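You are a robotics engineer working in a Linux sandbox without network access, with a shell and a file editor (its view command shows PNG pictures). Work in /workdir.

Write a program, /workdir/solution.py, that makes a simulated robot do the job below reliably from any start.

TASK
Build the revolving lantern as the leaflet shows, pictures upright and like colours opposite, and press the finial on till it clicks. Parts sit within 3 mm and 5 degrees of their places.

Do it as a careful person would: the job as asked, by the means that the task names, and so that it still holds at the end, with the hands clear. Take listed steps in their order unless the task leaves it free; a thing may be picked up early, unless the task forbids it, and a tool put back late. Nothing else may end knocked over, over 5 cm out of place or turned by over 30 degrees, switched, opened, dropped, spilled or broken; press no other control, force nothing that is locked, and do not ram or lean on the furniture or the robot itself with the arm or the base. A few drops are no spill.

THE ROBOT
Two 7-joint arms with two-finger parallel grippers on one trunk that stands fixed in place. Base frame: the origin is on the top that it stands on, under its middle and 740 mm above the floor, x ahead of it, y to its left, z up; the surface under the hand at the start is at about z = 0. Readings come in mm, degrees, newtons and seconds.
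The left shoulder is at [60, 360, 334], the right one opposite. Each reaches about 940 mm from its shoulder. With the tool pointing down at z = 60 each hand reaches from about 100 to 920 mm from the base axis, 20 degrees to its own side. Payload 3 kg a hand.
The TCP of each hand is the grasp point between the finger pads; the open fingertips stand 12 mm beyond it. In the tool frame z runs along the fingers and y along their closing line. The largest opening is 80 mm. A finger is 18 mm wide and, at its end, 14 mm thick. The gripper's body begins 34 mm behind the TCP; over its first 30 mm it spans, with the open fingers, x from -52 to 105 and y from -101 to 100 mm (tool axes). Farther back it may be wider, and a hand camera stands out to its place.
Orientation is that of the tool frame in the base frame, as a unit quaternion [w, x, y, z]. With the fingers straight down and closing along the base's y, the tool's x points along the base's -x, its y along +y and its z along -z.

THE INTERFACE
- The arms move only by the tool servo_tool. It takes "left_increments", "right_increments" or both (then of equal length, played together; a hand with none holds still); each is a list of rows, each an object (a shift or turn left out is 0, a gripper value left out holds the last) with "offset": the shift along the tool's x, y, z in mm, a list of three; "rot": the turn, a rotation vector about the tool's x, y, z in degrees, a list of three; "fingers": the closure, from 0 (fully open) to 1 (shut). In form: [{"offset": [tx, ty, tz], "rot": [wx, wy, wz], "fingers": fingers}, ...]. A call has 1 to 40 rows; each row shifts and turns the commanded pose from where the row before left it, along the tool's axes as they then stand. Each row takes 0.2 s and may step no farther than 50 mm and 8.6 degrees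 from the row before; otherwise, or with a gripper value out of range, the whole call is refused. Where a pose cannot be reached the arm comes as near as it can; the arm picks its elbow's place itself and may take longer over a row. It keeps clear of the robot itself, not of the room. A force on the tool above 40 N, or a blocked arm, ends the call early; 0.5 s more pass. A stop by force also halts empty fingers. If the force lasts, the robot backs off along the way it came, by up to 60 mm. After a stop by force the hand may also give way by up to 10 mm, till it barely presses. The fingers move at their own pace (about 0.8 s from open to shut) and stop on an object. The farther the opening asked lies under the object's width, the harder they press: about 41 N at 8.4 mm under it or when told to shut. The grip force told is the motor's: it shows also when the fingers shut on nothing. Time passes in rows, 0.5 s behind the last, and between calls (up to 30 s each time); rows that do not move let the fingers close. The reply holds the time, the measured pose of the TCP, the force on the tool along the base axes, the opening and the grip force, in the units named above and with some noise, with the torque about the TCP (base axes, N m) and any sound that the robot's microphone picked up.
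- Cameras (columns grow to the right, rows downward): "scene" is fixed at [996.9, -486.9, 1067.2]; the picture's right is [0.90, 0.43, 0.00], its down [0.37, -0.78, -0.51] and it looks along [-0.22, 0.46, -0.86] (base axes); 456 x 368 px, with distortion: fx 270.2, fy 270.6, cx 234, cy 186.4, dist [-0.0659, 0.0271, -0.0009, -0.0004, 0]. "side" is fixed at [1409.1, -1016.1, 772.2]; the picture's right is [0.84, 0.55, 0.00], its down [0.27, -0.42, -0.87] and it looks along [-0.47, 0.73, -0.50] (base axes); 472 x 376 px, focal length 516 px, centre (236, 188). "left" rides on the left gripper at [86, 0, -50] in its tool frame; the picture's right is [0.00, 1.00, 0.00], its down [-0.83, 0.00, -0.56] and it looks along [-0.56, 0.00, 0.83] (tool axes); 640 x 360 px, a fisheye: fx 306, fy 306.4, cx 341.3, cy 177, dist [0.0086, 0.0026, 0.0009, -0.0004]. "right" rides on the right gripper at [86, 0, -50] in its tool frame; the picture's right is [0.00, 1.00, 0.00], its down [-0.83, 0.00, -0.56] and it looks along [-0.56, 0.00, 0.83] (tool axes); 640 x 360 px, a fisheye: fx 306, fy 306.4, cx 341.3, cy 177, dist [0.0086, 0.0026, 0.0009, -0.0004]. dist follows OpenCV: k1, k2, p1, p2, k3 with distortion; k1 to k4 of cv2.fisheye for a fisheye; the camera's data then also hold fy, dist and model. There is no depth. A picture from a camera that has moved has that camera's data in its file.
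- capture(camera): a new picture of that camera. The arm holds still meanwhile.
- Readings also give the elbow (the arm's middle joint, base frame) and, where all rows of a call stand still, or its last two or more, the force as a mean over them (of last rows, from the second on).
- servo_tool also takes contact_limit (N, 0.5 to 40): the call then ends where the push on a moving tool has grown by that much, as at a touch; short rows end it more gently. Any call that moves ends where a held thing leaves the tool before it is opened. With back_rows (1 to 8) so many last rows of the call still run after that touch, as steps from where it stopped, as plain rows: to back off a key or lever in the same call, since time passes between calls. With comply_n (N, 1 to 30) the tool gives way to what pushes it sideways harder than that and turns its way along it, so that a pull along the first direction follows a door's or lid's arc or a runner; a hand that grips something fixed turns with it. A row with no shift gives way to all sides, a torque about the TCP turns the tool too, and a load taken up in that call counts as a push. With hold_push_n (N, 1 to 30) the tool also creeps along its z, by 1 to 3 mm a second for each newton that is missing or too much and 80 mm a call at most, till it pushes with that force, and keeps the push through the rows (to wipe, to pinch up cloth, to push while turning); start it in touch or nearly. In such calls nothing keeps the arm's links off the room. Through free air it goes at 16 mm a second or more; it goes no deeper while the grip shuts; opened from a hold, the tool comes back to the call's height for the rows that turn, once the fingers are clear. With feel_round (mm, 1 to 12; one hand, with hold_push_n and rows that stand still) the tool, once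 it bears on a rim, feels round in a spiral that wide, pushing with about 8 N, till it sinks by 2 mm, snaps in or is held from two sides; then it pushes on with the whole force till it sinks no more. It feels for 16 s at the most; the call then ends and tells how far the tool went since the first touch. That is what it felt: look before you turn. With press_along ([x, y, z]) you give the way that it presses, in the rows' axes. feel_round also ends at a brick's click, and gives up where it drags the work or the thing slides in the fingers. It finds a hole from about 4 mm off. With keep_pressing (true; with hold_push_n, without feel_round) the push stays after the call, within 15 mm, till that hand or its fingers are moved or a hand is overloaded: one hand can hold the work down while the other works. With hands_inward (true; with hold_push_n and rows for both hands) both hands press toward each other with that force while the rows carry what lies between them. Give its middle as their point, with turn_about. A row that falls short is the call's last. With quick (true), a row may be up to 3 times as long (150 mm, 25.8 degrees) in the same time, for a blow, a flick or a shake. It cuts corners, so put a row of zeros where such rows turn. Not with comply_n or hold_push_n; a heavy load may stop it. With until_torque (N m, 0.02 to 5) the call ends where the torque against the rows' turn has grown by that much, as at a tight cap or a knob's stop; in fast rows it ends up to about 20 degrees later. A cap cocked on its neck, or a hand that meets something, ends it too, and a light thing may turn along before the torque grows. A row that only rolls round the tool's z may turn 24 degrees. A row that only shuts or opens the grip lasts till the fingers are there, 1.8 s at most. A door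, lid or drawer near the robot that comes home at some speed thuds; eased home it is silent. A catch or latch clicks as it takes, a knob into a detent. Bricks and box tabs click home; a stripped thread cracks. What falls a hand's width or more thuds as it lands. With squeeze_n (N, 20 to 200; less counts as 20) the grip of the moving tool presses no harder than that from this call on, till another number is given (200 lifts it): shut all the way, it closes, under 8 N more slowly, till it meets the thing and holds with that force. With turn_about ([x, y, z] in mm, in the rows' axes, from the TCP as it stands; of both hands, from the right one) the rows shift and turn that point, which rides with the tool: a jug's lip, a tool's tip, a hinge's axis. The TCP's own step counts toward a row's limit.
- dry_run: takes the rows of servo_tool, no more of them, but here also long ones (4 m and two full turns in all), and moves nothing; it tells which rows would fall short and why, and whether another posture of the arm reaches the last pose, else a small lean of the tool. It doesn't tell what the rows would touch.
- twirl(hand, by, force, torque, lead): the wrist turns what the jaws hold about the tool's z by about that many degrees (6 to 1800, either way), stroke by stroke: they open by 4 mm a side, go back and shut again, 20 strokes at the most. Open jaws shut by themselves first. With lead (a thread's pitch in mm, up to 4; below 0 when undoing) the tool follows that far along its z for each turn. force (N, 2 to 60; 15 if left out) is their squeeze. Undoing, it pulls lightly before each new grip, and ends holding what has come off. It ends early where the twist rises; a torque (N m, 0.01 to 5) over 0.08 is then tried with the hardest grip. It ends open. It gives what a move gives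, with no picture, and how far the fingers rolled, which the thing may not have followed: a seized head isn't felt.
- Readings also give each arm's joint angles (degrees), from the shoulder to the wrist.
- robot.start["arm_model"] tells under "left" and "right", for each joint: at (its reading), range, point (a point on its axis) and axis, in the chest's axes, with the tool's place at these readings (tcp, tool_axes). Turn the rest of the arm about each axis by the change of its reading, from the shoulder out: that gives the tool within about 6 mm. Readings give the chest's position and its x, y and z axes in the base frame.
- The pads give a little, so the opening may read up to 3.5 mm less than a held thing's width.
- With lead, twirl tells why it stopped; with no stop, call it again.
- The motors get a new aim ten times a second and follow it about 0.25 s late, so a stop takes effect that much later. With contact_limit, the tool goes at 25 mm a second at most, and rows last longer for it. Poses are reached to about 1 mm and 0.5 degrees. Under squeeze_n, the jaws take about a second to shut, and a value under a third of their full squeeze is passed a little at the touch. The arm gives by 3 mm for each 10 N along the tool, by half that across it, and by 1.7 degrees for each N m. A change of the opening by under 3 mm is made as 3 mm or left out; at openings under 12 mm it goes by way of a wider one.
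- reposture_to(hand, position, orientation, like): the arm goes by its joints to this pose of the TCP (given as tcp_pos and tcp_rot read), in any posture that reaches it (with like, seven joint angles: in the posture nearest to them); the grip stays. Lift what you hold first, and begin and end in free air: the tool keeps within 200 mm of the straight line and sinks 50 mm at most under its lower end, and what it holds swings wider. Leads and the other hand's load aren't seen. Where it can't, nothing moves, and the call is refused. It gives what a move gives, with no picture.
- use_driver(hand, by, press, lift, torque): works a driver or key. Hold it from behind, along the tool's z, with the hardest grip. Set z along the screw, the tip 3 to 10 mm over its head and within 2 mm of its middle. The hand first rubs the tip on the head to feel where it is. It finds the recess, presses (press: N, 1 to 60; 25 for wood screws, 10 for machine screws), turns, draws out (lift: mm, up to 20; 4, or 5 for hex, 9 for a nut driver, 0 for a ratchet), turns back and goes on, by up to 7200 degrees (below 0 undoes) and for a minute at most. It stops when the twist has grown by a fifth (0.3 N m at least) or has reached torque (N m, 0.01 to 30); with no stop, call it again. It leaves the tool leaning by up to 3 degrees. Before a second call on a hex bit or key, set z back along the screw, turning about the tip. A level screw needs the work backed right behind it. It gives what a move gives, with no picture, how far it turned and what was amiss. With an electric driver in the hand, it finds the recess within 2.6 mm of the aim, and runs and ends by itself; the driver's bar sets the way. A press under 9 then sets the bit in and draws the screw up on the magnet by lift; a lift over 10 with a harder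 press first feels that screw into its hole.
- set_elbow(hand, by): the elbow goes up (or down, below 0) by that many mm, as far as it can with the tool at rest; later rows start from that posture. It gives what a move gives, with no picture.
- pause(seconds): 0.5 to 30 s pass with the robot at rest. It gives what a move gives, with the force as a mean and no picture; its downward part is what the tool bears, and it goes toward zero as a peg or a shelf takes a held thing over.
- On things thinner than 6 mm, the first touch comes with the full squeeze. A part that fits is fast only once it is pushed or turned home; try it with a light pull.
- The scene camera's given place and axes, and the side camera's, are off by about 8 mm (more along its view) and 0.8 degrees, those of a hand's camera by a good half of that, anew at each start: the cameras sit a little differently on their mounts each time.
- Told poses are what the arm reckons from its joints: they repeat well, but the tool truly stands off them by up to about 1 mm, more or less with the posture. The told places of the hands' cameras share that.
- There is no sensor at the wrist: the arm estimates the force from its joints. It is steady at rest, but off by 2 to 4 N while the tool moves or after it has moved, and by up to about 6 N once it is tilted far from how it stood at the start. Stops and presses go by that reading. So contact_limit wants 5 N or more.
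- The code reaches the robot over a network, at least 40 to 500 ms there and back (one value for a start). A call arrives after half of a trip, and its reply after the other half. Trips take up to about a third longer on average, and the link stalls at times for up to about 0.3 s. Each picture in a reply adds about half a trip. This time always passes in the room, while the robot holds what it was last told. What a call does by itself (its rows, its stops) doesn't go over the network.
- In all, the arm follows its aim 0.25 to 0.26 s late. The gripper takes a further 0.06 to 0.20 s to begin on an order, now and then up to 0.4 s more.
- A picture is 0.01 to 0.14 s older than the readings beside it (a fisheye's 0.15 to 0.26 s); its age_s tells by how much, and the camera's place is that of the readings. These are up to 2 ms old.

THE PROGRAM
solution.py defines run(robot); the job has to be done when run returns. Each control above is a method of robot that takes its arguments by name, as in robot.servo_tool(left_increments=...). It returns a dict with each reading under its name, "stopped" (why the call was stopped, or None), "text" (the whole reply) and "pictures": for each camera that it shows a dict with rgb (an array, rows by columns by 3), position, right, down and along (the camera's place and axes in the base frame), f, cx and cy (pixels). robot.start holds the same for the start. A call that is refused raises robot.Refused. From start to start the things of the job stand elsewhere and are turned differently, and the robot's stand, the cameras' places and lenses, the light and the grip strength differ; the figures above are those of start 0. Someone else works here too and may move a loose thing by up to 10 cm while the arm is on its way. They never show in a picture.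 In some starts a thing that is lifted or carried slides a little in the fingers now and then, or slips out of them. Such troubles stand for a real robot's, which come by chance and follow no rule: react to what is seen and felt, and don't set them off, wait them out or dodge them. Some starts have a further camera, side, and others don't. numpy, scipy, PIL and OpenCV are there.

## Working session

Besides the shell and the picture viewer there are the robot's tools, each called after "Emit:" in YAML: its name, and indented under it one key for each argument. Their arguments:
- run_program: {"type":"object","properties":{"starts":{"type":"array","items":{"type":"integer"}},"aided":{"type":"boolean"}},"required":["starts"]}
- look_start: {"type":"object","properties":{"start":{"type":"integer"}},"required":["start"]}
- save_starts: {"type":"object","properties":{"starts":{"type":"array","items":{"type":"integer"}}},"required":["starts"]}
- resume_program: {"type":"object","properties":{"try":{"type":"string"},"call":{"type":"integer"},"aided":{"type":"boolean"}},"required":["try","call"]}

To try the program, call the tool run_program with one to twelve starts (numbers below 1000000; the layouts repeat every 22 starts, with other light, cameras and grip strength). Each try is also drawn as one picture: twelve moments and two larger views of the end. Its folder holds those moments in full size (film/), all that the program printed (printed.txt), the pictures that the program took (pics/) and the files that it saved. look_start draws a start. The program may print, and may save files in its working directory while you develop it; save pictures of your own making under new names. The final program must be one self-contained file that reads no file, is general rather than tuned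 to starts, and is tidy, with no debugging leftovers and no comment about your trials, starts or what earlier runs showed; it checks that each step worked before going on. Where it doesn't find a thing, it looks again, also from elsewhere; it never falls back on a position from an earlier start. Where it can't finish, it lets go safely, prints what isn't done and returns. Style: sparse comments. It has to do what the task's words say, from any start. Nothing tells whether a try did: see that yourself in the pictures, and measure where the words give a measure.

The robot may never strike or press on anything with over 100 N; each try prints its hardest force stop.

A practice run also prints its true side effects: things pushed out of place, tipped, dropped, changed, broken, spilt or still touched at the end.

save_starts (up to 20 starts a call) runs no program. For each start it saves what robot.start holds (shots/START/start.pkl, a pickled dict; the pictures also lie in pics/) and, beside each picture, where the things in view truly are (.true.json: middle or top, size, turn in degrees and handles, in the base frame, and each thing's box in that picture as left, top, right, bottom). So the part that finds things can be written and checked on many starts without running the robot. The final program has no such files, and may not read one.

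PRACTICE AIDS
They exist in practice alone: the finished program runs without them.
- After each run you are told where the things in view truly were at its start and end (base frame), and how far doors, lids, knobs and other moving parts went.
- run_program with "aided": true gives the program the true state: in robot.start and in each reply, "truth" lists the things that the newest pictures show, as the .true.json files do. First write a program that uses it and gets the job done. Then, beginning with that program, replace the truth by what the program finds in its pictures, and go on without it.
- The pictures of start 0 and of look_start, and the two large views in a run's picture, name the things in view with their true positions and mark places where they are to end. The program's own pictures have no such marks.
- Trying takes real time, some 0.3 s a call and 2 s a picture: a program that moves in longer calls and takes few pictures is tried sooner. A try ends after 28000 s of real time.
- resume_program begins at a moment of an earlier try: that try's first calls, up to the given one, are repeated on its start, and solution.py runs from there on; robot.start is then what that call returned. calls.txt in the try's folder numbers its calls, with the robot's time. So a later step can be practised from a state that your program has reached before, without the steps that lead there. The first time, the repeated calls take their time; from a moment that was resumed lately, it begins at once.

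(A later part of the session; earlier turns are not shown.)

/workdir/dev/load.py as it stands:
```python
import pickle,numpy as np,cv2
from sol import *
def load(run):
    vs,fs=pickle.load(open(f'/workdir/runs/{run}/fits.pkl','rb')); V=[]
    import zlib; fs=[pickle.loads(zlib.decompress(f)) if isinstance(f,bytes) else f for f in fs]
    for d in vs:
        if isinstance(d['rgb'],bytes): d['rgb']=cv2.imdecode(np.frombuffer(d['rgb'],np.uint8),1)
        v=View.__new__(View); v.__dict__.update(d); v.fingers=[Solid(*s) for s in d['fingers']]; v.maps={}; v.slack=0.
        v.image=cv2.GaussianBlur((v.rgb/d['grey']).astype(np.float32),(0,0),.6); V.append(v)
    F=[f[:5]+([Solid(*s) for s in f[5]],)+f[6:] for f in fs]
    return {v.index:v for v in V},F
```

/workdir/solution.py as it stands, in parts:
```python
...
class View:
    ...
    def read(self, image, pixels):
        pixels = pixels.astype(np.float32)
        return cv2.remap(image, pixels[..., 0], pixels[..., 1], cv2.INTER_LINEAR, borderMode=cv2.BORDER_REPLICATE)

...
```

```bash
cd /workdir; cat src/l_rescue.py src/m_builder.py src/n_run.py
```

```text
# ---------------------------------------------------------------- parts that have toppled

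def rim_grips(tips):
    """Grips on the four edges of a panel."""
    edges = [pose(z=54.5, pitch=90 * k) @ pose(z=-54.5 - 6.5 * (k % 2)) for k in range(4)]
    return np.vstack([edge @ grips(tips, range(-45, 46, 15), (-30, 0, 30)) for edge in edges])


def low_grips(heights, radius):
    """Slanting grips on a rod that lies on the table with its x down."""
    return np.array([tool_pose((radius - 1.5 - 12 * np.sin(np.radians(t)) - 9 * abs(np.cos(np.radians(t))), 0, z), 0, t, spin)
                     for z, t, spin in grid(heights, range(40, 141, 10), (0, 180))])


# The better grips come first; the finial needs these if it stands.
RESCUE = {'post': np.vstack([HANDLING['post'].grips[::2], low_grips((105, 85, 66), 8)]),
          'spindle': np.vstack([HANDLING['spindle'].grips[::2], low_grips((66, 40), 4.5)]),
          'panel': np.vstack([rim_grips(88), rim_grips(98)]),
          'finial': grips(5, range(-30, 31, 15))}
# Ways to a panel's edge (slant, opening, worth); one that is raised but little is scooped up by the lower finger.
SCOOPS = [(np.eye(4), 32, 1), (np.eye(4), 15, .7)]
SCOOPS += [(pose(roll=side * slant) @ pose(y=side * 35), 80, 1 - slant / 80) for side, slant in grid((-1, 1), (15, 30, 45, 60))]


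def guises(kind, T):
    return [T, upended(kind, T)] if kind == 'post' else [T]


class Rescuer(Planner):
    def outlets(self, hand, name, grips):
        """The free places for a part, and how well the hand gets to each with each of the grips."""
        kind, h = kind_of(name), HANDLING[kind_of(name)]
        places = [place for place in self.vacancies(name) if place[0] != 'light']
        seats = [level(self.scene.poses[support]) @ seat for support, seat in places]
        put = self.reach(hand, kind, seats, h.entry + 30, self.obstacles([name]), turns(h.turns) @ grips[:, None])
        # A post is best squared up in its stand first, and a panel is best not squeezed in between the others.
        liking = [.5 if (support in SEATS) == (kind == 'panel') else 1 for support, _ in places]
        # A panel that is held by its very rim hangs askew.
        return places, put._replace(scores=put.scores * np.c_[liking] * (kind != 'panel' or grips[:, 2, 3] < 105))

    def holds(self, hand, name, spare):
        """All grips on a toppled part and their worth; one that leads to no place should leave room for the other hand."""
        h, grips = HANDLING[kind_of(name)], RESCUE[kind_of(name)]
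        room = ramp(np.linalg.norm((grips - h.grips[len(h.grips) // 2])[:, :3, 3], axis=1), -10, 70)
        worth = np.maximum(self.outlets(hand, name, grips)[1].scores.max(0), spare * room) * np.linspace(1, .4, len(grips))
        return (turns(h.turns)[:, None] @ grips).reshape(-1, 4, 4), np.tile(worth, h.turns)

    def rescues(self, name, poses, solids):
        """For a toppled part at each of the poses: the best grasp, with its score and the pose that it refers to."""
        kind, best = kind_of(name), [(0, None, None)] * len(poses)
        ways = SCOOPS if kind == 'panel' else [(np.eye(4), HANDLING[kind].opening, 1)]
        for hand in HANDS:
            grips, worth = self.holds(hand, name, .3)
            for Ts, (slant, opening, liking) in itertools.product(guises(kind, np.array(poses)), ways):
                tools = (Ts[:, None] @ grips @ slant).reshape(-1, 4, 4)
                scores, starts = rate(self.arms[hand], tools, HOVER, [], opening, solids, self.joints(hand))
                scores *= liking * self.luck(hand, starts) * (tools[:, 2, 1] * slant[1, 3] >= .3 * abs(slant[1, 3]))
                for i, row in enumerate(scores.reshape(len(Ts), -1) * worth):
                    k = row.argmax()
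                    if row[k] > best[i][0]:
                        best[i] = row[k], Ts[i], Grasp(hand, name, grips[k] @ slant, starts[i * len(row) + k], slant, opening)
        return best

    def salvage(self, name):
        """Puts a part that has toppled into the lantern or back into its stand; tells whether it could."""
        score, T, grasp = self.rescues(name, [self.scene.poses[name]], self.obstacles())[0]
        log('SALVAGE', name, round(score, 3), grasp and (grasp.hand, grasp.opening, round(lean_of(grasp.slant)), v6(grasp.grip @ inv(grasp.slant)).round()))  #DEV
        if score:
            self.scene.poses[name] = T
            self.pick(grasp)
            self.deliver(grasp.hand)
        return score > 0

    def inspect(self, hand):
        """Shows the held part to the other hand's camera, to see how it has settled in the fingers."""
        other, load = OTHER[hand], self.loads[hand]
        self.approach(hand, self.posture(hand, MEETING, 0, 0, 0))
        self.travel(other, self.posture(other, MEETING + [0, -190, 70], 90, 35, 180))
        views, tool = [self.look(hand, past_load=False), self.look(other, settle=False)], self.tool(hand)
        views[1].fingers, views[1].slack = views[1].fingers + views[0].fingers + placed(tool, PALM), 1.
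        T, share = max((fit(views, LOOKS[kind_of(load.name)], tool @ pose(x, 0, z, pitch=turn) @ load.in_hand,
                            [4, .5, 4, 3, 6, 3], [], tool) for x, z, turn in grid(*[(0, -10, 10)] * 3)), key=lambda f: f[1])
        log('   INSPECT', round(share, 2), v6(inv(tool) @ T @ inv(load.in_hand)).round(1))  #DEV
        if share > .3:
            self.loads[hand] = load._replace(in_hand=inv(tool) @ T)

    def meeting(self, hand):
        """How the other hand best takes the held part over: the joints of this one, the part's pose and the grasp."""
        other, arm, load, best = OTHER[hand], self.arms[hand], self.loads[hand], (0, None)
        kind, (grips, worth) = kind_of(load.name), self.holds(other, load.name, .03)
        opening = HANDLING[kind].opening + 20
        for tilt, spin in grid(range(30, 106, 15), (0, 180)):
            q = self.posture(hand, MEETING, 90, tilt, spin)
            if np.isnan(q[0]):
                continue
            tool = arm.frames(q)[0, 7]
            solids = self.obstacles() + self.bulk(hand, q, 4, arm.hand_balls(opening)) + solids_of(load.name, tool @ load.in_hand)
            for in_hand in guises(kind, load.in_hand):
                tools = tool @ in_hand @ grips
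                scores, starts = rate(self.arms[other], tools @ pose(z=-100), 0, [100 * tools[:, :3, 2]], opening, solids,
                                      self.joints(other))
                k = (scores * worth).argmax()
                if scores[k] * worth[k] > best[0]:
                    best = scores[k] * worth[k], q, in_hand, Grasp(other, load.name, grips[k], starts[k], opening=opening)
        log('HANDOVER', round(best[0], 3), best[0] and v6(best[3].grip).round())  #DEV
        if not best[0]:
            raise Failed(f'the {kind} cannot be passed from hand to hand')
        return best[1:]

    def hand_over(self, hand):
        q, in_hand, grasp = self.meeting(hand)
        other, h = grasp.hand, HANDLING[kind_of(grasp.name)]
        self.approach(hand, q)
        self.fingers(other, grasp.opening)
        self.travel(other, grasp.start)
        T = self.tool(hand) @ in_hand
        self.glide(other, T @ grasp.grip @ pose(z=-30), 60)
        if not self.glide(other, T @ grasp.grip, 25, contact_limit=8):
            self.fingers(other, 0)
        taken = .55 * h.width < self.gap(other) < h.width + 3
        if taken:
            self.loads[other], self.loads[hand] = self.loads[hand]._replace(in_hand=inv(self.tool(other)) @ T), None
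        free = hand if taken else other
        self.fingers(free, grasp.opening)
        self.glide(free, self.tool(free) @ pose(z=-100), 60)
        if not taken:
            raise Failed(f'the {kind_of(grasp.name)} was missed')

    def deliver(self, hand):
        """Passes a part from hand to hand till it is so held that it can be put in a free place."""
        name = self.loads[hand].name
        for hand in (hand, OTHER[hand]) * 2:
            self.inspect(hand)
            places, put = self.outlets(hand, name, inv(self.loads[hand].in_hand)[None])
            k = put.scores.argmax()
            log('OUTLET', hand, places[k][0], round(put.scores[k, 0], 2))  #DEV
            if put.scores[k, 0] > GOOD / 3:
                self.approach(hand, put.starts[k, 0])
                return self.insert(hand, *places[k])
            self.hand_over(hand)
        raise Failed(f'the {kind_of(name)} cannot be held as it has to be')

    def put_back(self, hand):
        if self.loads[hand].name in self.scene.fallen and kind_of(self.loads[hand].name) in RESCUE:
            return self.deliver(hand)
        super().put_back(hand)


# ---------------------------------------------------------------- building

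class Builder(Rescuer):
    def pull(self, grasp, shift):
        hand, whole = grasp.hand, self.scene.carriers[grasp.name]
        self.grasp(grasp)
        before = self.tool(hand)
        self.nudge(hand, shift, 20, contact_limit=10)
        self.scene.move(whole, moved(self.scene.poses[whole], (self.tool(hand) - before)[:3, 3] * [1, 1, 0]))
        self.fingers(hand, HANDLING[kind_of(grasp.name)].opening)
        self.nudge(hand, HOVER * UP, 60)
        self.locate(hand, grasp.name)

    def drag(self, kind, plans):
        """Slides a stand or the base a little, by a part in it, so that more parts of the kind can be built in."""
        options = [option for whole in (kind + ' stand', 'base') for option in self.shifts(whole, kind)]
        for value, whole, shift in sorted(options, key=lambda option: -option[0]):
            if value < 2 * merit(plans):
                break
            names = [name for name in self.scene.riders(whole) if kind_of(name) == ('post' if whole == 'base' else kind)]
            score, grasp = self.handle(names, shift) if names else (0, None)
            if score > GOOD:
                log('DRAG', whole, grasp.name, grasp.hand, shift.round(), round(value, 3), round(merit(plans), 3), round(score, 2))  #DEV
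                if whole == 'base' and self.bring_out_finial(shift):
                    return True
                self.pull(grasp, shift)
                if whole == 'base':
                    # A second grip sets the post square again.
                    self.pull(self.handle([grasp.name], 0 * UP)[1] or grasp, 0 * UP)
                return True
        return False

    def rake(self, name, worth):
        """Pushes a low part that the hands cannot get at, with a post, to a place of more worth."""
        posts = [post for post in self.parts('post') if len(self.waiting('panel')) == 4 and not self.toppled(post)]
        strokes, options = self.strokes(name, worth), [(0, None, None)]
        for hand in HANDS:
            sweeps = self.sweeps(hand, strokes).scores.max(0)
            for post in posts:
                pick = self.reach(hand, 'post', [self.scene.poses[post]], HOVER, self.obstacles([post]))
                scores = sweeps * pick.scores[0] * outlook('post')
                k = scores.argmax()
                options.append((scores[k], k, Grasp(hand, post, pick.grips[0, k], pick.starts[0, k])))
        score, k, grasp = max(options, key=lambda option: option[0])
        log('RAKE', name, score, grasp and grasp[:2], k)  #DEV
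        if score < .01:
            return False
        hand = grasp.hand
        self.pick(grasp)
        for _ in range(4):
            sweeps = self.sweeps(hand, strokes)
            i = sweeps.scores[:, k].argmax()
            if not sweeps.scores[i, k]:
                break
            start = strokes[1][i] @ sweeps.grips[i, k]
            log('STROKE', strokes[0][i], sweeps.scores[i, k], strokes[1][i][:3, 3], strokes[2][i])  #DEV
            self.approach(hand, sweeps.starts[i, k])
            self.glide(hand, start, 25, contact_limit=6)
            self.nudge(hand, strokes[2][i], 15, contact_limit=8)
            self.nudge(hand, -3 * unit(strokes[2][i]), 15)
            self.nudge(hand, HOVER * UP, 60)
            self.scene.move(name, moved(self.scene.poses[name], strokes[2][i] - 5 * unit(strokes[2][i])))
            self.seek(name, hand)
            if worth([self.scene.poses[name]])[0] > GOOD:
                break
            strokes = self.strokes(name, worth)
        self.put_back(hand)
        return True

    def regrip(self, hand):
        """Takes the spindle deeper, down to the palm, while the other hand holds it by its collar."""
        other, load, arm = OTHER[hand], self.loads[hand], self.arms[hand]
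        tilt = np.degrees(np.arcsin(load.in_hand[0, 2]))
        self.fingers(other, 36)
        self.travel(hand, self.posture(hand, MEETING, -90, tilt, 0))
        self.travel(other, self.posture(other, MEETING - 140 * UP, 90, 95, 180))
        self.measure_load(hand, [self.look(hand, past_load=False)])
        T = self.held(hand) @ pose(yaw=-yaw_of(self.held(hand)) - 90 * arm.side)
        self.glide(other, T @ tool_pose((0, 0, 17), 0, 95, 180), 25, contact_limit=8)
        self.fingers(other, 0)
        log('NOTE helper', self.gap(other), self.force(other), self.force(hand))  #DEV
        if 11 < self.gap(other) < 17:
            self.fingers(hand, 20)
            self.glide(hand, T @ tool_pose((0, 0, 56), 0), 25, contact_limit=8)
            self.nudge(hand, -18 * T[:3, 2], 5, contact_limit=5)
            self.fingers(hand, 0)
            log('NOTE deep', (inv(T) @ self.tool(hand))[:3, 3], self.force(other), self.force(hand))  #DEV
            self.loads[hand] = load._replace(in_hand=inv(self.tool(hand)) @ T)
        self.fingers(other, 36)
        self.nudge(other, -80 * UP, 60)
        self.park(other)
        seat, grip = level(self.scene.poses['light']) @ HANDLING['spindle'].seats[0], inv(self.loads[hand].in_hand)
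        reach = self.reach(hand, 'spindle', [seat], 42, self.obstacles(), turns(ROUND) @ grip)
        log('NOTE onward', reach.scores.max().round(2))  #DEV
        if not reach.scores.any():
            raise Failed('the light is out of reach')
        return reach.starts[0, reach.scores.argmax()]

    def carry_finial(self, finished):
        """Lays the finial down where and how it can be taken for the last step."""
        T = self.scene.poses['finial']
        taken = self.scene.solids(['finial']) + self.clutter + solids_of('frame', self.homes['frame'])
        spots = grid(range(550, 851, 30), range(-450, 451, 30), [10], [0])
        spots = spots[clearances(taken, spots) > 48]
        poses = np.array([pose(x, y) @ turn @ FINIAL_REST for x, y, _, _ in spots for turn in turns(ROUND)])
        values = self.prospects('finial', poses, finished).reshape(len(spots), ROUND)
        values = np.prod([np.roll(values, k, 1) for k in (-1, 0, 1)], 0).ravel()**(1 / 3)
        # Failing that, it goes where the other hand can take it over.
        shared = [self.reach(hand, 'finial', poses, HOVER, self.obstacles(['finial'], finished),
                             np.array([lying_grip(0, 0), lying_grip(180, 0)])).scores.max(1) for hand in HANDS]
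        values = np.maximum(values, .3 * np.min(shared, 0) + .002)
        options = [(0, None, None, None)]
        for hand, (pick, scores) in zip(HANDS, self.holds_on_finial([T], self.scene)):
            ks = np.argsort(-scores[0])[:min(16, (scores > 0).sum())]
            if len(ks):
                put = self.reach(hand, 'finial', poses, HOVER, self.obstacles(['finial']), LYING_GRIPS[ks])
                total = values[:, None] * put.scores * scores[0, ks]**2
                i, j = np.unravel_index(total.argmax(), total.shape)
                grasp = Grasp(hand, 'finial', LYING_GRIPS[ks[j]], pick.starts[0, ks[j]])
                options.append((total[i, j], grasp, poses[i], put.starts[i, j]))
                log('   carry option', hand, LYING_SIDES[ks[j]], scores[0, ks[j]], put.scores[i, j], values[i], poses[i][:2, 3], yaw_of(poses[i] @ inv(FINIAL_REST)))  #DEV
        score, grasp, spot, start = max(options, key=lambda option: option[0])
        if not score:
            return False
        self.pick(grasp)
        self.travel(grasp.hand, start)
        self.set_down(grasp.hand, spot)
        self.locate(grasp.hand, 'finial')
        return True

    def bring_out_finial(self, shift=0.):
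        """Fetches the finial early if it would be hard to get at once the lantern stands."""
        def now_and_later():
            return [self.finial_in_reach([self.scene.poses['finial']], scene)[0]
                    for scene in (self.scene, self.finished(shift))]

        if max(now_and_later()) < 2.5 * GOOD:
            self.rake('finial', lambda poses: self.finial_in_reach(poses, self.scene) / 2.5)
        now, later = now_and_later()
        log('FINIAL', round(now, 2), round(later, 2))  #DEV
        return later < min(.6, .75 * now) and self.carry_finial(self.finished(shift))

    def dislodge(self, name):
        """Pushes a toppled part to where it can be taken."""
        return self.rake(name, lambda poses: 5 * np.array([r[0] for r in self.rescues(name, poses, self.obstacles([name]))]))

    def make_room(self, kind, plans):
        if kind in ('post', 'panel'):
            return self.drag(kind, plans)
        if kind == 'finial':
            return self.carry_finial(self.scene)
        return kind in LOOSE and self.rake(kind, lambda poses: self.prospects(kind, poses, self.scene))

    def add(self, kind):
        """Builds in one part of that kind, after making room if need be."""
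        for tries_left in (4, 3, 2, 1, 0):
            self.scene.straighten()
            toppled = list(filter(self.toppled, self.waiting(kind)))
            if any(map(self.salvage, toppled)):
                return
            if toppled == self.waiting(kind):
                if not (tries_left and self.dislodge(toppled[0])):
                    raise Lost(f'the {kind} lies where it cannot be taken')
                continue
            plans = self.assign(kind, self.scene, self.seatings(kind, self.scene))
            log('PLANS', [(p.grasp.name, p.grasp.hand[0], p.seat, round(float(p.score), 2)) for p in plans])  #DEV
            if min(p.score for p in plans) > (GOOD if kind == 'light' else 2.5 * GOOD) or not tries_left or not self.make_room(kind, plans):
                break
        plan = self.most_urgent(kind, plans)
        hand, h = plan.grasp.hand, HANDLING[kind]
        if not plan.score:
            raise Failed(f'the {kind} is out of reach')
        log('JOB', plan.grasp.name, hand, plan.seat, round(plan.score, 2), 'tilt', round(np.degrees(np.arcsin(-inv(plan.grasp.grip)[0, 2]))))  #DEV
        self.pick(plan.grasp)
        self.travel(hand, self.regrip(hand) if kind == 'spindle' else plan.start)
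        self.insert(hand, h.support, h.seats[plan.seat])

    def recover(self, trouble):
        """Frees the hands, and looks for what went missing."""
        low = min(HANDS, key=lambda hand: self.tool(hand)[2, 3])
        if not self.loads[low]:
            self.fingers(low, min(self.gap(low) + 12, 80))
        self.nudge(low, np.clip(260 - self.tool(low)[2, 3], 0, 50) * UP, 40)
        if isinstance(trouble, Missing):
            self.seek(trouble.name, low)
            self.homes[trouble.name] = self.scene.poses[trouble.name]
        for hand in HANDS:
            if self.loads[hand]:
                self.put_back(hand)

    def persist(self, action, *arguments):
        trouble, self.unlucky = None, []
        for _ in range(8):
            try:
                if trouble:
                    self.recover(trouble)
                if action == self.add and not self.waiting(*arguments):
                    return
                return action(*arguments)
            except Lost:
                raise
            except Failed as failure:
                log('TROUBLE', failure)  #DEV
                trouble = failure
                self.unlucky += self.aims.items()
        raise trouble

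    def begin(self):
        views = self.get_bearings()
        self.homes = dict(self.scene.poses)
        self.scene.yellow = set(sorted(self.parts('panel'), key=lambda panel: self.scene.yellowness(panel, views))[2:])

    def build(self):
        for kind in HANDLING:
            if kind != 'finial' and self.waiting(kind):
                self.persist(self.bring_out_finial)
            while self.waiting(kind):
                self.persist(self.add, kind)
                checkpoint(self, f'{kind}{len(self.waiting(kind))}')  #DEV

    def withdraw(self):
        """Sets down what the hands still hold, and takes them out of the way."""
        for hand in HANDS:
            for action in (self.put_back, self.lower, self.park):
                try:
                    if self.loads[hand] or action == self.park:
                        action(hand)
                except Failed as failure:
                    print(failure)

    def lower(self, hand):
        self.nudge(hand, -self.tool(hand)[2, 3] * UP, 25, contact_limit=6)
        self.release(hand, self.held(hand))


def run(robot):
    builder = Builder(robot)
    try:
        builder.begin()
        builder.build()
        print('The lantern is built.')
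    except Failed as failure:
        left = [kind for kind in HANDLING if builder.waiting(kind) or not builder.parts(kind)]
        print(f'Not finished, since {failure}. Not built in: {", ".join(left)}.')
    finally:
        builder.withdraw()
```

```bash
cd /workdir; sed -n 268,312p src/j_build.py; cat src/h_plan.py; cat dev/x17.py; cat dev/x15.py dev/x16.py dev/x3.py
```

```text
                log('   PUSHED', name, short(), (self.tool(hand) - goal(0))[:2, 3])  #DEV
            strained = attempt < 2 and np.linalg.norm((self.tool(hand) - goal(0))[:2, 3]) > 2
            if self.clicked if name == 'finial' else short() < 2.4 and not strained:
                T = goal(0) @ self.loads[hand].in_hand
                if support == 'light' and name == 'spindle' and inv(self.loads[hand].in_hand)[2, 3] < 51:
                    self.ease_off(hand)
                self.release(hand, T, whole)
                return self.check(name, self.watch(hands, support, [name]))
            if pushes > 3:
                break
        raise Failed(f'the {kind_of(name)} does not go into its place')

    def press(self, hand):
        """Presses the held part down, harder and harder, till it clicks; then takes the load off."""
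        depth = 0
        while not self.clicked and depth < 24:
            if self.nudge(hand, -3 * UP, 10, contact_limit=40):
                return
            depth += 3
            log('NOTE press', self.force(hand)[2], self.clicked)  #DEV
        self.nudge(hand, max(depth - 2, 0) * UP, 20)

    def put_back(self, hand):
        load = self.loads[hand]
        self.approach(hand, load.start)
        if load.carrier:
            self.insert(hand, load.carrier, load.origin)
        else:
            self.set_down(hand, load.origin)

    def check(self, name, views):
        """Looks whether a part that was let go sits in its place; if it does not, it counts as loose again."""
        kind, seat, others = kind_of(name), self.scene.poses[name], self.scene.solids([name])
        T, share = refit(views, LOOKS[kind], seat, others, seat, [1, 1, .5, .5, .5, 1], [4, 4, 1.5, 3, 3, 4], (1, 5, 9, 13))
        off = inv(seat) @ T
        log('   CHECK', round(share, 2), off[:3, 3], lean_of(off))  #DEV
        if share < .25:
            self.scene.note(name, seat)
            raise Missing(name, 'does not show in its place')
        if kind != 'finial' and (max(np.hypot(*off[:2, 3]), off[2, 3]) > 3 or lean_of(off) > 5):
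            T, _ = fit(views, LOOKS[kind], T, [4, 4, 4, 10, 10, 6], others, footing(kind, T), (8, 8, 4, 2))
            self.scene.note(name, T, slanted=True)
            raise Failed(f'the {kind} does not sit right')

    def seek(self, name, hand):


# ---------------------------------------------------------------- planning

SWIVELS = np.arange(-60, 61, 15.)
FINGER_BALLS = 12


def cover(solids, radius=8.):
    """Balls that fill the given solids."""
    balls = []
    for s in solids:
        r = min(radius, max(s.half.min(), 4))
        inner = np.maximum(s.half - r, 0)
        points = grid(*(np.linspace(-h, h, int(np.ceil(h / 9)) + 1) for h in inner))
        if s.form != 'box':
            points[:, :2] *= np.minimum(1, inner[0] / (np.hypot(*points[:, :2].T) + 1e-9))[:, None]
        balls.append(np.c_[apply(s.pose, points), np.full(len(points), r)])
    return np.vstack(balls)


def upward(tool):
    """The steepest way up along the pads."""
    return unit(UP - tool[..., 2:3, 1] * tool[..., :3, 1])


def rate(arm, poses, rise, ways, gap, solids, now):
    """How well the arm rises from each tool pose and goes from it along each of the ways, and its joints when risen.

    The score is 0 where the arm falls short or touches a solid."""
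    scores, starts = np.zeros(len(poses)), np.zeros((len(poses), 7))
    ways = np.array([np.broadcast_to(way, (len(poses), 3)) for way in [rise * upward(poses), *ways]])
    steps = (np.linalg.norm(ways, axis=2).max(1) // 25).astype(int) + 1
    index, room = np.flatnonzero((np.abs(poses[:, 2, 1]) < .8) & arm.may_reach(poses)), np.full(len(poses), 30.)
    for way, t in [(ways[0], 0)] + [(way, (i + 1) / n) for way, n in zip(ways, steps) for i in range(n)]:
        gaps = clearances(solids, placed_balls(moved(poses[index], t * way[index]), arm.hand_balls(gap)), 15)
        body = np.where(gaps[:, :FINGER_BALLS].min(1) > .5, gaps[:, FINGER_BALLS:].min(1), 0)
        room[index] = np.minimum(room[index], 2 * body)
        index = index[room[index] > 0]
    if not len(index):
        return scores, starts
    index, swivel = np.repeat(index, len(SWIVELS)), np.tile(SWIVELS, len(index))
    room, joints = room[index], arm.solve(poses[index], swivel)[None]
    for leg in range(len(ways) + 1):
        if leg:
            goals = moved(poses[index], ways[leg - 1, index])
            joints = np.concatenate([joints, arm.follow(joints[0], goals, steps[leg - 1])[None]])
        keep = ~np.isnan(joints[leg, :, 0])
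        if keep.any():
            room[keep] = np.minimum(room[keep], clearances(solids, arm.balls(joints[leg, keep]), 30).min(1))
        keep &= room > 0
        if not keep.any():
            return scores, starts
        index, swivel, room, joints = index[keep], swivel[keep], room[keep], joints[:, keep]
    bend = -np.degrees(joints[:, :, 3].max(0))
    ease = np.exp(-np.abs(swivel) / 250 - np.abs(joints[1] - now).max(1) / 25) * (.4 + .6 * ramp(bend, 35, 60))
    score = (1 - np.exp(-(room / 8)**1.6)) * ease
    order = np.argsort(score)
    scores[index[order]], starts[index[order]] = score[order], joints[1, order]
    return scores, starts


def waypoints(arm, start, goal, count=900):
    """Joint poses above and around the way from start to goal, the nearer ones first."""
    random, spread = np.random.default_rng(0), np.linspace(0, 1, count)[:, None]
    vias = start + random.choice([0, .25, .5, .75, 1], (count, 1), p=[.27, .14, .18, .14, .27]) * (goal - start)
    vias = np.clip(vias + random.normal(0, [.3, .3, .3, .4, .7, .7, .7], (count, 7)) * spread, arm.low, arm.high)
    aside = random.normal([-.3, 0, 0], [.4, .4, 0], (count, 3)) * random.choice([0, 1, 1], (count, 1))
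    rise = random.uniform(20, np.minimum(60 + 900 * spread, 300))
    vias = arm.follow(vias, moved(arm.frames(vias)[:, 7], rise * (UP + aside)), 4)
    return vias[~np.isnan(vias[:, 0])]


def route(arm, start, goal, tool_balls, solids, margin):
    """Joint poses that lead from start to goal in straight legs, clear of the solids; None if none do."""
    ends = np.array([start, goal])
    end_tcp = arm.frames(ends)[:, 7, :3, 3]
    end_room = clearances(solids, arm.balls(ends, tool_balls), 40).min(1)

    def free(q):
        # The margin is less near the two ends, where things may be close.
        away = np.linalg.norm(arm.frames(q)[:, 7, None, :3, 3] - end_tcp, axis=2)
        near = np.minimum(away / 8 + np.maximum(end_room, 0), away / 2 + end_room) - 2
        return clearances(solids, arm.balls(q, tool_balls), margin + 1).min(1) > np.minimum(margin, near.min(1))

    def clear(a, b):
        q = np.linspace(a, b, int(np.abs(a - b).max() / .03) + 6)
        return free(q[2::5]).all() and free(q).all()

    def shortened(way):
        if len(way) < 3:
            return way
        k = next(k for k in range(len(way) - 1, 0, -1) if k == 1 or clear(way[0], way[k]))
        return way[:1] + shortened(way[k:])

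    if clear(start, goal):
        return [start, goal]
    # Two trees of ways grow from the ends till they share a pose.
    vias, trees = waypoints(arm, start, goal), ([[start]], [[goal]])
    for via in vias[free(vias)][:250]:
        for tree in trees:
            nearest = sorted(tree[1:], key=lambda way: np.linalg.norm(way[-1] - via) + len(way) / 4)[:2]
            for way in tree[:1] + nearest:
                if clear(way[-1], via):
                    tree.append(way + [via])
                    break
        if all(tree[-1][-1] is via for tree in trees):
            return shortened(trees[0][-1] + trees[1][-1][-2::-1])
    return None
def truth(b, hand, word='lantern panel'):
    r = b.robot.capture(camera=hand); NCALL[0] += 1
    return [(t['centre'], t.get('yaw'), t.get('tilt'), t['foot_top_z']) for t in r.get('truth') or [] if (word in t['name'] and t['centre'][0] < 700)]
def run(robot):
    b = Builder(robot); restore(b, BLOB); name = 'panel#1'
    try:
        T = b.scene.poses[name]; print(apply(T, middle_of('panel')), T[:3, :3].round(2))
        c = apply(T, middle_of('panel')); best = (0,)
        for hand in HANDS:
            for k, (d, L) in enumerate([(T[:3, 0], 96), (-T[:3, 0], 96), (T[:3, 2], 109), (-T[:3, 2], 109)]):
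                H = pose(*(c - d * L / 2)[:2], 0, np.degrees(np.arctan2(d[1], d[0])))
                for spin in (0, 180):
                    t0 = H @ tool_pose((0, 0, 4), 0, 12) @ pose(z=-12); t0 = moved(t0, 5 * H[:3, 0] + 1.04 * UP) @ pose(yaw=spin)
                    t1 = H @ pose(pitch=-23) @ inv(H) @ t0
                    s, q = rate(b.arms[hand], np.array([moved(t0, UP), moved(t1, 2 * UP)]), HOVER, [], 0, b.obstacles([name]), b.joints(hand))
                    print(hand, k, spin, s.round(2))
                    if s.min() > best[0]: best = (s.min(), hand, H, t0, q[0])
        _, hand, H, tool, q = best
        b.fingers(hand, 0); b.approach(hand, q); print(hand, truth(b, hand))
        def say(tag): print(tag, (inv(H) @ b.tool(hand))[:3, 3], round(180 - lean_of(b.tool(hand))), b.force(hand) @ H[:3, :3], truth(b, hand))
        b.glide(hand, moved(tool, 6 * UP), 40); say('over'); b.glide(hand, moved(tool, -4 * UP), 8, contact_limit=5); say('touch')
        b.nudge(hand, -5 * UP, 10); say('press')
        for i in range(2): b.nudge(hand, -2 * H[:3, 0], 5); say('back')
        for i in range(3): b.glide(hand, H @ pose(pitch=-8) @ inv(H) @ b.tool(hand), 10); say('roll')
        b.nudge(hand, 15 * H[:3, 1], 15); say('side')
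        b.nudge(hand, 15 * H[:3, 0], 15); say('ahead')
        b.nudge(hand, -15 * H[:3, 0], 15); say('behind')
        b.nudge(hand, 40 * UP, 20); say('up')
    except Exception: print(traceback.format_exc()[-600:])
    finally: dump()
_travel = Body.travel; DONE = set(); TRUTH = []
WORD={'light':'light','spindle':'spindle','drum':'drum','post':'grooved','panel':'lantern panel','frame':'top frame','roof':'roof','finial':'finial'}
def travel(self, hand, goal):
    load = self.loads[hand]
    if not load or kind_of(load.name) not in MODE(self) or load.name in DONE or load.name in self.scene.fallen or getattr(self, 'raking', 0): return _travel(self, hand, goal)
    DONE.add(load.name); rnd = np.random.default_rng(seed_of(self) + len(DONE) + SALT)
    arm = self.arms[hand]
    balls = np.vstack([arm.hand_balls(self.gap(hand)), cover(solids_of(load.name, load.in_hand))])
    solids = self.obstacles() + self.bulk(OTHER[hand], self.joints(OTHER[hand]))
    legs = route(arm, self.joints(hand), goal, balls, solids, 25) or route(arm, self.joints(hand), goal, balls, solids, 8)
    L = np.array([np.abs(p - q).max() for p, q in zip(legs, legs[1:])]); at = rnd.uniform() * L.sum()
    for p, q, l in zip(legs, legs[1:], L):
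        q = p + (q - p) * min(1, at / l)
        for x in np.linspace(p, q, int(np.abs(q - p).max()) + 2)[1:]: self.swing(hand, x)
        at -= l
        if at <= 0: break
    self.scene.poses[load.name], self.loads[hand] = self.held(hand), None
    self.fingers(hand, HANDLING[kind_of(load.name)].opening); self.call('pause', seconds=2)
    raise Missing(load.name, 'was dropped on purpose')
Body.travel = travel
def seed_of(b): return int(sum(abs(x) * 10 for x in (getattr(b, 'homes', {}).get('roof', np.eye(4)))[:2, 3]))
_seek = Hands.seek
def seek(self, name, hand):
    try: _seek(self, name, hand)
    finally:
        T = self.scene.poses[name]; k = kind_of(name)
        log('NOTE FOUND', name, apply(T, middle_of(k)).round(), 'z', T[:3, 2].round(2), 'y', T[:3, 1].round(2), self.scene.carriers.get(name))
        pickle.dump((name, self.scene.__dict__, [tuple(c) for c in self.clutter]), open(f'found_{NCALL[0]}.pkl', 'wb'))
        checkpoint(self, f'seek{NCALL[0]}')
Hands.seek = seek
_rake = Builder.rake
def rake(self, *a):
    self.raking = 1
    try: return _rake(self, *a)
    finally: self.raking = 0
Builder.rake = rake
_add = Builder.add
def add(self, kind):
    if kind in STOP(self): raise Lost('the test is over')
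    return _add(self, kind)
Builder.add = add
SALT = 0
MODE = lambda b: ('panel',)
STOP = lambda b: ('frame',)
_persist = Builder.persist
def persist(self, *a):
    try: return _persist(self, *a)
    except Missing as e:
        self.recover(e); return _persist(self, *a)
Builder.persist = persist
MODE = lambda b: ('panel',) if seed_of(b) % 2 else ('post',)
STOP = lambda b: ('frame',) if seed_of(b) % 2 else ('panel',)
_begin, _run = Builder.begin, run
def begin(self):
    if 'BLOB' in globals(): restore(self, BLOB)
    else:
        _begin(self); checkpoint(self, 'survey')
        log('SCENE', {n: (T[:3, 3].round(1).tolist(), round(yaw_of(T), 1)) for n, T in self.scene.poses.items()}, self.scene.yellow)
Builder.begin = begin
def run(robot):
    try: _run(robot)
    except Exception:
        log(traceback.format_exc()); print('EXC', traceback.format_exc()[-300:])
    dump()
```

```bash
cd /workdir; cat src/a_geom.py src/i_body.py; cat dev/build.py; cat dev/res.py; cat dev/hooks.py
```

```text
"""Builds the revolving lantern with two arms and their hand cameras (mm, degrees, base frame)."""
import itertools
from collections import namedtuple

import cv2
import numpy as np
from scipy.linalg import block_diag
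from scipy.optimize import least_squares
from scipy.spatial.transform import Rotation

HANDS = ('right', 'left')
OTHER = {'right': 'left', 'left': 'right'}
UP = np.array([0., 0., 1.])


class Failed(Exception):
    """A step could not be done."""


class Refusal(Failed):
    """The robot would not make a move."""


class NoWay(Failed):
    """No clear way leads to a pose."""


class Lost(Failed):
    """A thing was searched for in vain."""


class Missing(Failed):
    """A thing is not where it should be."""

    def __init__(self, name, how='is not where it was'):
        super().__init__(f'the {kind_of(name)} {how}')
        self.name = name


# ---------------------------------------------------------------- poses

def pose(x=0., y=0., z=0., yaw=0., pitch=0., roll=0.):
    T = np.eye(4)
    T[:3, :3] = Rotation.from_euler('ZYX', [yaw, pitch, roll], degrees=True).as_matrix()
    T[:3, 3] = x, y, z
    return T


def twist(d):
    T = np.eye(4)
    T[:3, :3] = Rotation.from_rotvec(d[3:], degrees=True).as_matrix()
    T[:3, 3] = d[:3]
    return T


def moved(T, shift):
    T = np.array(T)
    T[..., :3, 3] += shift
    return T


def apply(T, points):
    return np.asarray(points, float) @ T[:3, :3].T + T[:3, 3]


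def inv(T):
    return np.linalg.inv(T)


def unit(v):
    return v / (np.linalg.norm(v, axis=-1, keepdims=True) + 1e-12)


def dot(a, b):
    return (a * b).sum(-1)


def yaw_of(T):
    return np.degrees(np.arctan2(T[1, 0], T[0, 0]))


def lean_of(T):
    return np.degrees(np.arccos(np.clip(T[2, 2], -1, 1)))


def rotvec(R):
    return Rotation.from_matrix(R).as_rotvec(degrees=True)


def tool_pose(point, heading, tilt=0., spin=0.):
    """Fingers leaning by tilt toward heading; with no spin the camera rides on the upper side."""
    return pose(*point, heading, 180 - tilt) @ pose(yaw=180 + spin)


# ---------------------------------------------------------------- moving and looking

Load = namedtuple('Load', 'name in_hand start carrier origin')
# Tool poses (point, heading, tilt, spin) from which the right hand looks the table over; the left mirrors them.
SURVEY = (((700, -200, 390), 0, 0, -100), ((600, -330, 400), 0, -15, 180), ((720, -480, 380), 0, 0, 90),
          ((720, -160, 380), 10, 5, 100), ((790, -110, 340), 15, 25, 15), ((790, -430, 340), 0, 25, 0))
PARKING = ((520, -470, 440), 0, 0, 90)


class Body:
    """The robot with what it knows of its surroundings."""

    def __init__(self, robot):
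        self.robot, self.state = robot, robot.start
        self.arms = {hand: Arm(hand, self.state['chest position']) for hand in HANDS}
        self.scene, self.clutter = Scene(), []
        self.loads, self.aims, self.clicked = dict.fromkeys(HANDS), {}, False
        self.mounts = {hand: np.eye(4) for hand in HANDS}
        self.greys = {hand: np.full(3, 128.) for hand in HANDS}

    def call(self, control, **arguments):
        try:
            self.state = getattr(self.robot, control)(**arguments)
        except self.robot.Refused as refusal:
            raise Refusal(f'a move was refused: {refusal}')
        self.clicked |= any(sound in str(self.state.get('heard')) for sound in ('snap', 'click'))
        return self.state['stopped']

    def tool(self, hand):
        T = moved(np.eye(4), self.state[hand + '_tcp_pos'])
        T[:3, :3] = Rotation.from_quat(np.roll(self.state[hand + '_tcp_rot'], -1)).as_matrix()
        return T

    def joints(self, hand):
        return self.arms[hand].from_readings(self.state[hand + '_joint angles'])

    def gap(self, hand):
        return self.state[hand + '_finger_gap']

    def force(self, hand):
        return np.array(self.state[hand + '_ft_force'], float)

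    def held(self, hand):
        return self.tool(hand) @ self.loads[hand].in_hand

    def obstacles(self, but=(), scene=None):
        return (scene or self.scene).solids(but) + self.clutter + [TABLE, box(200, 900, 0, 130, 245)]

    def bulk(self, hand, q, margin=0., tool_balls=((0, -55, -50, 75), (0, 55, -50, 75), (50, 0, -60, 75))):
        """Solids that cover an arm and its hand."""
        balls = self.arms[hand].balls(q, tool_balls).reshape(-1, 4)
        return [ball(r + margin, 0)._replace(pose=pose(x, y, z)) for x, y, z, r in balls]

    def glide(self, hand, T, speed=150., gap=None, **options):
        """Moves the tool straight to T; with a contact limit, only till it touches."""
        change = inv(self.tool(hand)) @ T
        shift, turn = change[:3, 3], rotvec(change[:3, :3])
        n = int(max(np.linalg.norm(shift) / (.2 * speed), np.linalg.norm(turn) / 6)) + 1
        rows = [{'offset': (shift @ twist(np.r_[0, 0, 0, turn * i / n])[:3, :3] / n).tolist(), 'rot': (turn / n).tolist()}
                for i in range(n)]
        if gap is not None:
            rows[0]['fingers'] = 1 - gap / 80
        for i in range(0, len(rows), 40):
            stopped = self.call('servo_tool', **{hand + '_increments': rows[i:i + 40]}, **options)
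            if stopped and 'contact_limit' not in options:
                raise Failed(f'the {hand} arm was stopped: {stopped}')
            if stopped:
                return stopped

    def nudge(self, hand, shift, speed=150., **options):
        return self.glide(hand, moved(self.tool(hand), shift), speed, **options)

    def fingers(self, hand, gap, **options):
        self.call('servo_tool', **{hand + '_increments': [{'fingers': 1 - gap / 80}]}, **options)

    def travel(self, hand, goal):
        """Takes the arm to the joint pose by a clear way."""
        arm, load, other = self.arms[hand], self.loads[hand], OTHER[hand]
        balls = arm.hand_balls(self.gap(hand))
        if load:
            # It may slide down in the fingers.
            shapes = [solids_of(load.name, moved(load.in_hand, -sag * self.tool(hand)[2, :3])) for sag in (0, 14)]
            balls = np.vstack([balls, *map(cover, shapes)])
        solids, self.aims[hand] = self.obstacles() + self.bulk(other, self.joints(other)), goal
        if self.loads[other]:
            solids += solids_of(self.loads[other].name, self.held(other))
        for margin in (25, 12, 4):
            legs = route(arm, self.joints(hand), goal, balls, solids, margin)
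            if legs:
                break
        else:
            raise NoWay(f'the {hand} arm finds no clear way')
        log('ROUTE', hand, margin, len(legs) - 1)  #DEV
        # Given a long leg at once, the robot would choose a way of its own.
        for a, b in zip(legs, legs[1:]):
            for q in np.linspace(a, b, int(np.abs(b - a).max()) + 2)[1:]:
                self.swing(hand, q)

    def swing(self, hand, q, halvings=3):
        """Goes straight to a joint pose; a way that is refused as a whole is taken in halves."""
        T = self.arms[hand].frames(q)[0, 7]
        try:
            stopped = self.call('reposture_to', hand=hand, position=T[:3, 3].tolist(), like=self.arms[hand].to_readings(q),
                                orientation=np.roll(Rotation.from_matrix(T[:3, :3]).as_quat(), 1).tolist())
        except Refusal:
            log('NOTE refused', halvings)  #DEV
            if not halvings:
                raise
            self.swing(hand, (self.joints(hand) + q) / 2, halvings - 1)
            return self.swing(hand, q, halvings - 1)
        if stopped:
            raise Failed(f'the {hand} arm was stopped on its way: {stopped}')

    def posture(self, hand, point, heading, tilt, spin):
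        s = self.arms[hand].side
        T = tool_pose(np.multiply(point, [1, s, 1]), heading * s, tilt, spin * s)
        return self.arms[hand].solve(T[None], np.zeros(1))[0]

    def park(self, hand):
        q = self.posture(hand, *PARKING)
        if np.abs(q - self.joints(hand)).max() > .1:
            try:
                self.travel(hand, q)
            except NoWay:
                self.travel(OTHER[hand], self.posture(OTHER[hand], *PARKING))
                self.travel(hand, q)

    def approach(self, hand, goal):
        """Travels once the other arm is out of the way."""
        self.park(OTHER[hand])
        self.travel(hand, goal)

    def look(self, hand, past_load=True, settle=True):
        if settle:
            self.call('pause', seconds=.5)
        view = View(self.robot.capture(camera=hand)['pictures'][hand], hand, self.tool(hand), self.gap(hand))
        view.pose = view.told @ self.mounts[hand]
        self.greys[hand] = view.balance(self.greys[hand])
        if past_load and self.loads[hand]:
            view.fingers += solids_of(self.loads[hand].name, self.held(hand))
        return view

    def survey(self):
        views = []
        for hand in HANDS:
            for viewpoint in SURVEY:
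                self.approach(hand, self.posture(hand, *viewpoint))
                views.append(self.look(hand))
        return views

    def get_bearings(self):
        """Rises clear of the table, looks it over, sets the cameras' mounts right and finds all parts."""
        for hand in HANDS:
            self.nudge(hand, UP * max(0, 420 - self.tool(hand)[2, 3]), 220, gap=80)
        self.scene.poses['unknown'] = pose()
        self.park('right')
        views = self.survey()
        del self.scene.poses['unknown']
        self.mounts = calibrate(views)
        for v in views:
            v.pose = v.told @ self.mounts[v.hand]
        self.scene.find_leaflets(views)
        for kind in LOOSE:
            if kind in ('base', 'finial'):
                maps = Maps(views, self.scene.solids(), y_range=(-680, 640))
            if not self.scene.find(kind, views, maps):
                raise Failed(f'the {kind} is nowhere to be seen')
        self.clutter = Maps(views, self.scene.solids(), (500, 920), (-560, 560)).clutter()
        return views
import glob,sys,re
def text(files,final=False):
    out=''.join(open(f).read() for f in files)
    if final: out=''.join(l for l in out.splitlines(True) if not l.rstrip().endswith('#DEV'))
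    return out
def load(*extra):
    import types
    m=types.ModuleType('sol'); src=text(sorted(glob.glob('/workdir/src/[a-x]_*.py'))+list(extra))
    open('/tmp/sol_all.py','w').write(src)
    exec(compile(src,'/tmp/sol_all.py','exec'),m.__dict__); sys.modules['sol']=m
    return m
if __name__=='__main__':
    final='final' in sys.argv
    extra=[a for a in sys.argv[1:] if a.endswith('.py')]
    open('/workdir/solution.py','w').write(text(sorted(glob.glob('/workdir/src/[a-x]_*.py'))+extra,final))
# usage: res.py RUN TAG xfile [call]  -> solution.py that restores the checkpoint
import sys,pickle,zlib,base64,build,glob
run,tag,x=sys.argv[1:4]
d,sc,n=pickle.load(open(f'/workdir/runs/{run}/cp_{tag}.pkl','rb'))
if len(sys.argv)>4: n=int(sys.argv[4])
blob=base64.b64encode(zlib.compress(pickle.dumps((d,sc,n)))).decode()
open('/workdir/solution.py','w').write(build.text(sorted(glob.glob('/workdir/src/[a-x]_*.py'))+['/workdir/dev/hooks.py']+['/workdir/dev/'+f for f in x.split(',')])+f'\nBLOB = {blob!r}\n')
print('try',run,'call',n)


import pickle, time, traceback, base64, zlib
np.set_printoptions(precision=2, suppress=True, linewidth=200)
VIEWS, FITS, NCALL, LAST = [], [], [0], [0]
def log(*a): print(*a, file=open('log.txt', 'a'))
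def v6(T): return np.r_[T[:3, 3], rotvec(T[:3, :3])]
_call = Body.call
KNOWN = set()
def call(self, control, **kw):
    r = _call(self, control, **kw); NCALL[0] += 1; LAST[0] = NCALL[0]
    h = kw.get('hand') or ('left' if 'left_increments' in kw else 'right' if 'right_increments' in kw else getattr(self, 'lasthand', 'right'))
    self.lasthand = h
    o = {k: v for k, v in kw.items() if k not in ('hand', 'position', 'orientation', 'like', 'left_increments', 'right_increments', 'seconds')}
    extra = {k: v for k, v in self.state.items() if not k.startswith(('left_', 'right_', 'chest')) and 'joints allow' not in k and not k.startswith('stopped') and k not in ('time_s', 'text', 'stopped', 'pictures', 'truth', 'stops so far')}
    log(f"  [{NCALL[0]} {self.state['time_s']}] {control[:5]} {h[0]} {o or ''} p{self.tool(h)[:3,3]} F{self.force(h)} M{np.array(self.state[h+'_moment'])} g{self.gap(h)} {(r or '')[:75]} {('EXTRA ' + str(extra)) if extra else ''}")
    if 'like' in kw and np.abs(np.array(kw['like']) - self.state[h + '_joint angles']).max() > 6: log('NOTE posture', (np.array(kw['like']) - self.state[h + '_joint angles']).round())
    print(NCALL[0], self.state['text'], file=open('text.txt', 'a'))
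    return r
Body.call = call
_look = Body.look
def look(self, hand, *a, **k):
    v = _look(self, hand, *a, **k); NCALL[0] += 1; v.index = len(VIEWS); VIEWS.append(v)
    for i in range(12, len(VIEWS) - 8):
        if not isinstance(VIEWS[i], dict): VIEWS[i] = slim(VIEWS[i])
    log(f'  view {v.index} {hand}'); return v
Body.look = look
_fit = fit
def fit(views, shape, T, spread, others, pivot=None, *a, **k):
    kind = ([n for n, s in [*SHAPES.items(), *LOOKS.items()] if s is shape] + ['lantern'])[0]
    X, share = _fit(views, shape, T, spread, others, pivot, *a, **k)
    if len(views) < 10 and all(hasattr(v, 'index') for v in views) and (kind != 'leaflet'):
        P = T if pivot is None else pivot
        FITS.append(zlib.compress(pickle.dumps(([v.index for v in views], kind, T, X, share, [tuple(s) for s in others], spread, pivot, [tuple(s) for s in shape])), 1))
        log(f'  fit {len(FITS)-1} {kind} v{[v.index for v in views]} share {share:.2f} d{v6(inv(P) @ X @ inv(T) @ P)} at {X[:3,3]} yaw {yaw_of(X):.1f} lean {lean_of(X):.1f}')
    return X, share
def checkpoint(self, tag):
    d = {k: v for k, v in self.__dict__.items() if k not in ('robot', 'state', 'arms', 'scene')}
    d['loads'] = {h: l and tuple(l) for h, l in self.loads.items()}; d['clutter'] = [tuple(c) for c in self.clutter]
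    pickle.dump((d, self.scene.__dict__, LAST[0]), open(f'cp_{tag}.pkl', 'wb')); log(f'== {tag} call {LAST[0]} t {self.state["time_s"]}')
def restore(self, blob):
    d, sc, NCALL[0] = pickle.loads(zlib.decompress(base64.b64decode(blob)))
    self.__dict__.update(d); self.scene.__dict__.update(sc); self.loads = {h: l and Load(*l) for h, l in d['loads'].items()}
    self.clutter = [Solid(*c) for c in self.clutter]
    if 'yellow' in d: self.scene.yellow = d['yellow']
def slim(v):
    d = dict({k: x for k, x in v.__dict__.items() if k not in ('maps', 'image', 'fingers')}, fingers=[tuple(s) for s in v.fingers], grey=np.median((v.rgb / (v.image + 1e-6)).reshape(-1, 3)[::7], 0))
    d['rgb'] = cv2.imencode('.png', d['rgb'])[1].tobytes(); return d
def dump():
    vs = [v if isinstance(v, dict) else slim(v) for v in VIEWS]
    import resource; log('RSS', resource.getrusage(0).ru_maxrss // 1000, 'cpu', round(time.process_time()))
    fs = FITS
    pickle.dump((vs, fs), open('fits.pkl', 'wb'))
```

```bash
cd /workdir; python dev/build.py final; python -c "import ast;ast.parse(open('solution.py').read())"; grep -n "log(\|checkpoint\|dbg" solution.py; cd dev; (timeout 1500 python t92.py a panel > /tmp/t92a.txt 2>&1; timeout 1500 python t92.py b panel > /tmp/t92b.txt 2>&1) > /dev/null 2>&1 &
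sleep 1; cat /workdir/dev/t92.py
```

```text
354:    warm, blue, bright = np.log(r / g), np.log(b / g), np.maximum(r, g)
830:    brightness = np.log(np.median([v.image.mean(2) for v in views], 0) + .05)
1026:        return np.median(np.log((rgb[:, 1] + .02) / (rgb[:, 2] + .02)))
# offline find_fallen / find_panel on recorded searches
import build,sys,re,glob,os,time,pickle
build.load('/workdir/dev/hooks.py')
import sol; sol.log=lambda *a:0
from load import *
def cases():
    for d in sorted(glob.glob('/workdir/runs/0*/')):
        fs=sorted(glob.glob(d+'found_*.pkl'),key=lambda f:int(re.findall(r'\d+',f)[-1]))
        if not fs: continue
        views,out=[],[]
        for l in open(d+'log.txt'):
            if l.startswith(('TROUBLE','STROKE','NOTE dropped','DROP')): views=[]
            elif l.startswith('  view'): views.append(int(l.split()[1]))
            elif 'FOUND' in l: out.append(views[-7:]); views=[]
        for f,v in zip(fs,out):
            if len(v)==7: yield d.split('/')[-2],f,v
if __name__=='__main__':
  last=None
  for n,(run,f,idx) in enumerate(cases()):
    name,sc,cl=pickle.load(open(f,'rb')); kind=kind_of(name)
    if sys.argv[1] in 'ab':
        if kind not in sys.argv[2] or hash(n)%2!='ab'.index(sys.argv[1]): continue
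    elif str(n) not in sys.argv: continue
    if run!=last: V,F=load(run); last=run
    s=Scene(); s.__dict__.update(sc); T0=s.poses[name]; was=name in s.fallen; c=apply(T0,middle_of(kind)); s.fallen.discard(name); t=time.time()
    views=[V[i] for i in idx]
    maps=Maps(views,s.solids([name])+[Solid(*x) for x in cl],(max(c[0]-220,460),min(max(c[0],600)+220,960)),(c[1]-220,c[1]+220))
    ok=(s.find_panel if kind=='panel' else s.find_fallen)(name,views,maps); T=s.poses[name]
    print(n,run,name,'was',was,c.round(),'now',ok,apply(T,middle_of(kind)).round(1),T[:3,2].round(2),round(s.measure(name,views)[1],2),getattr(s,'dbg',''),f'{time.time()-t:.0f}s',flush=True)
```

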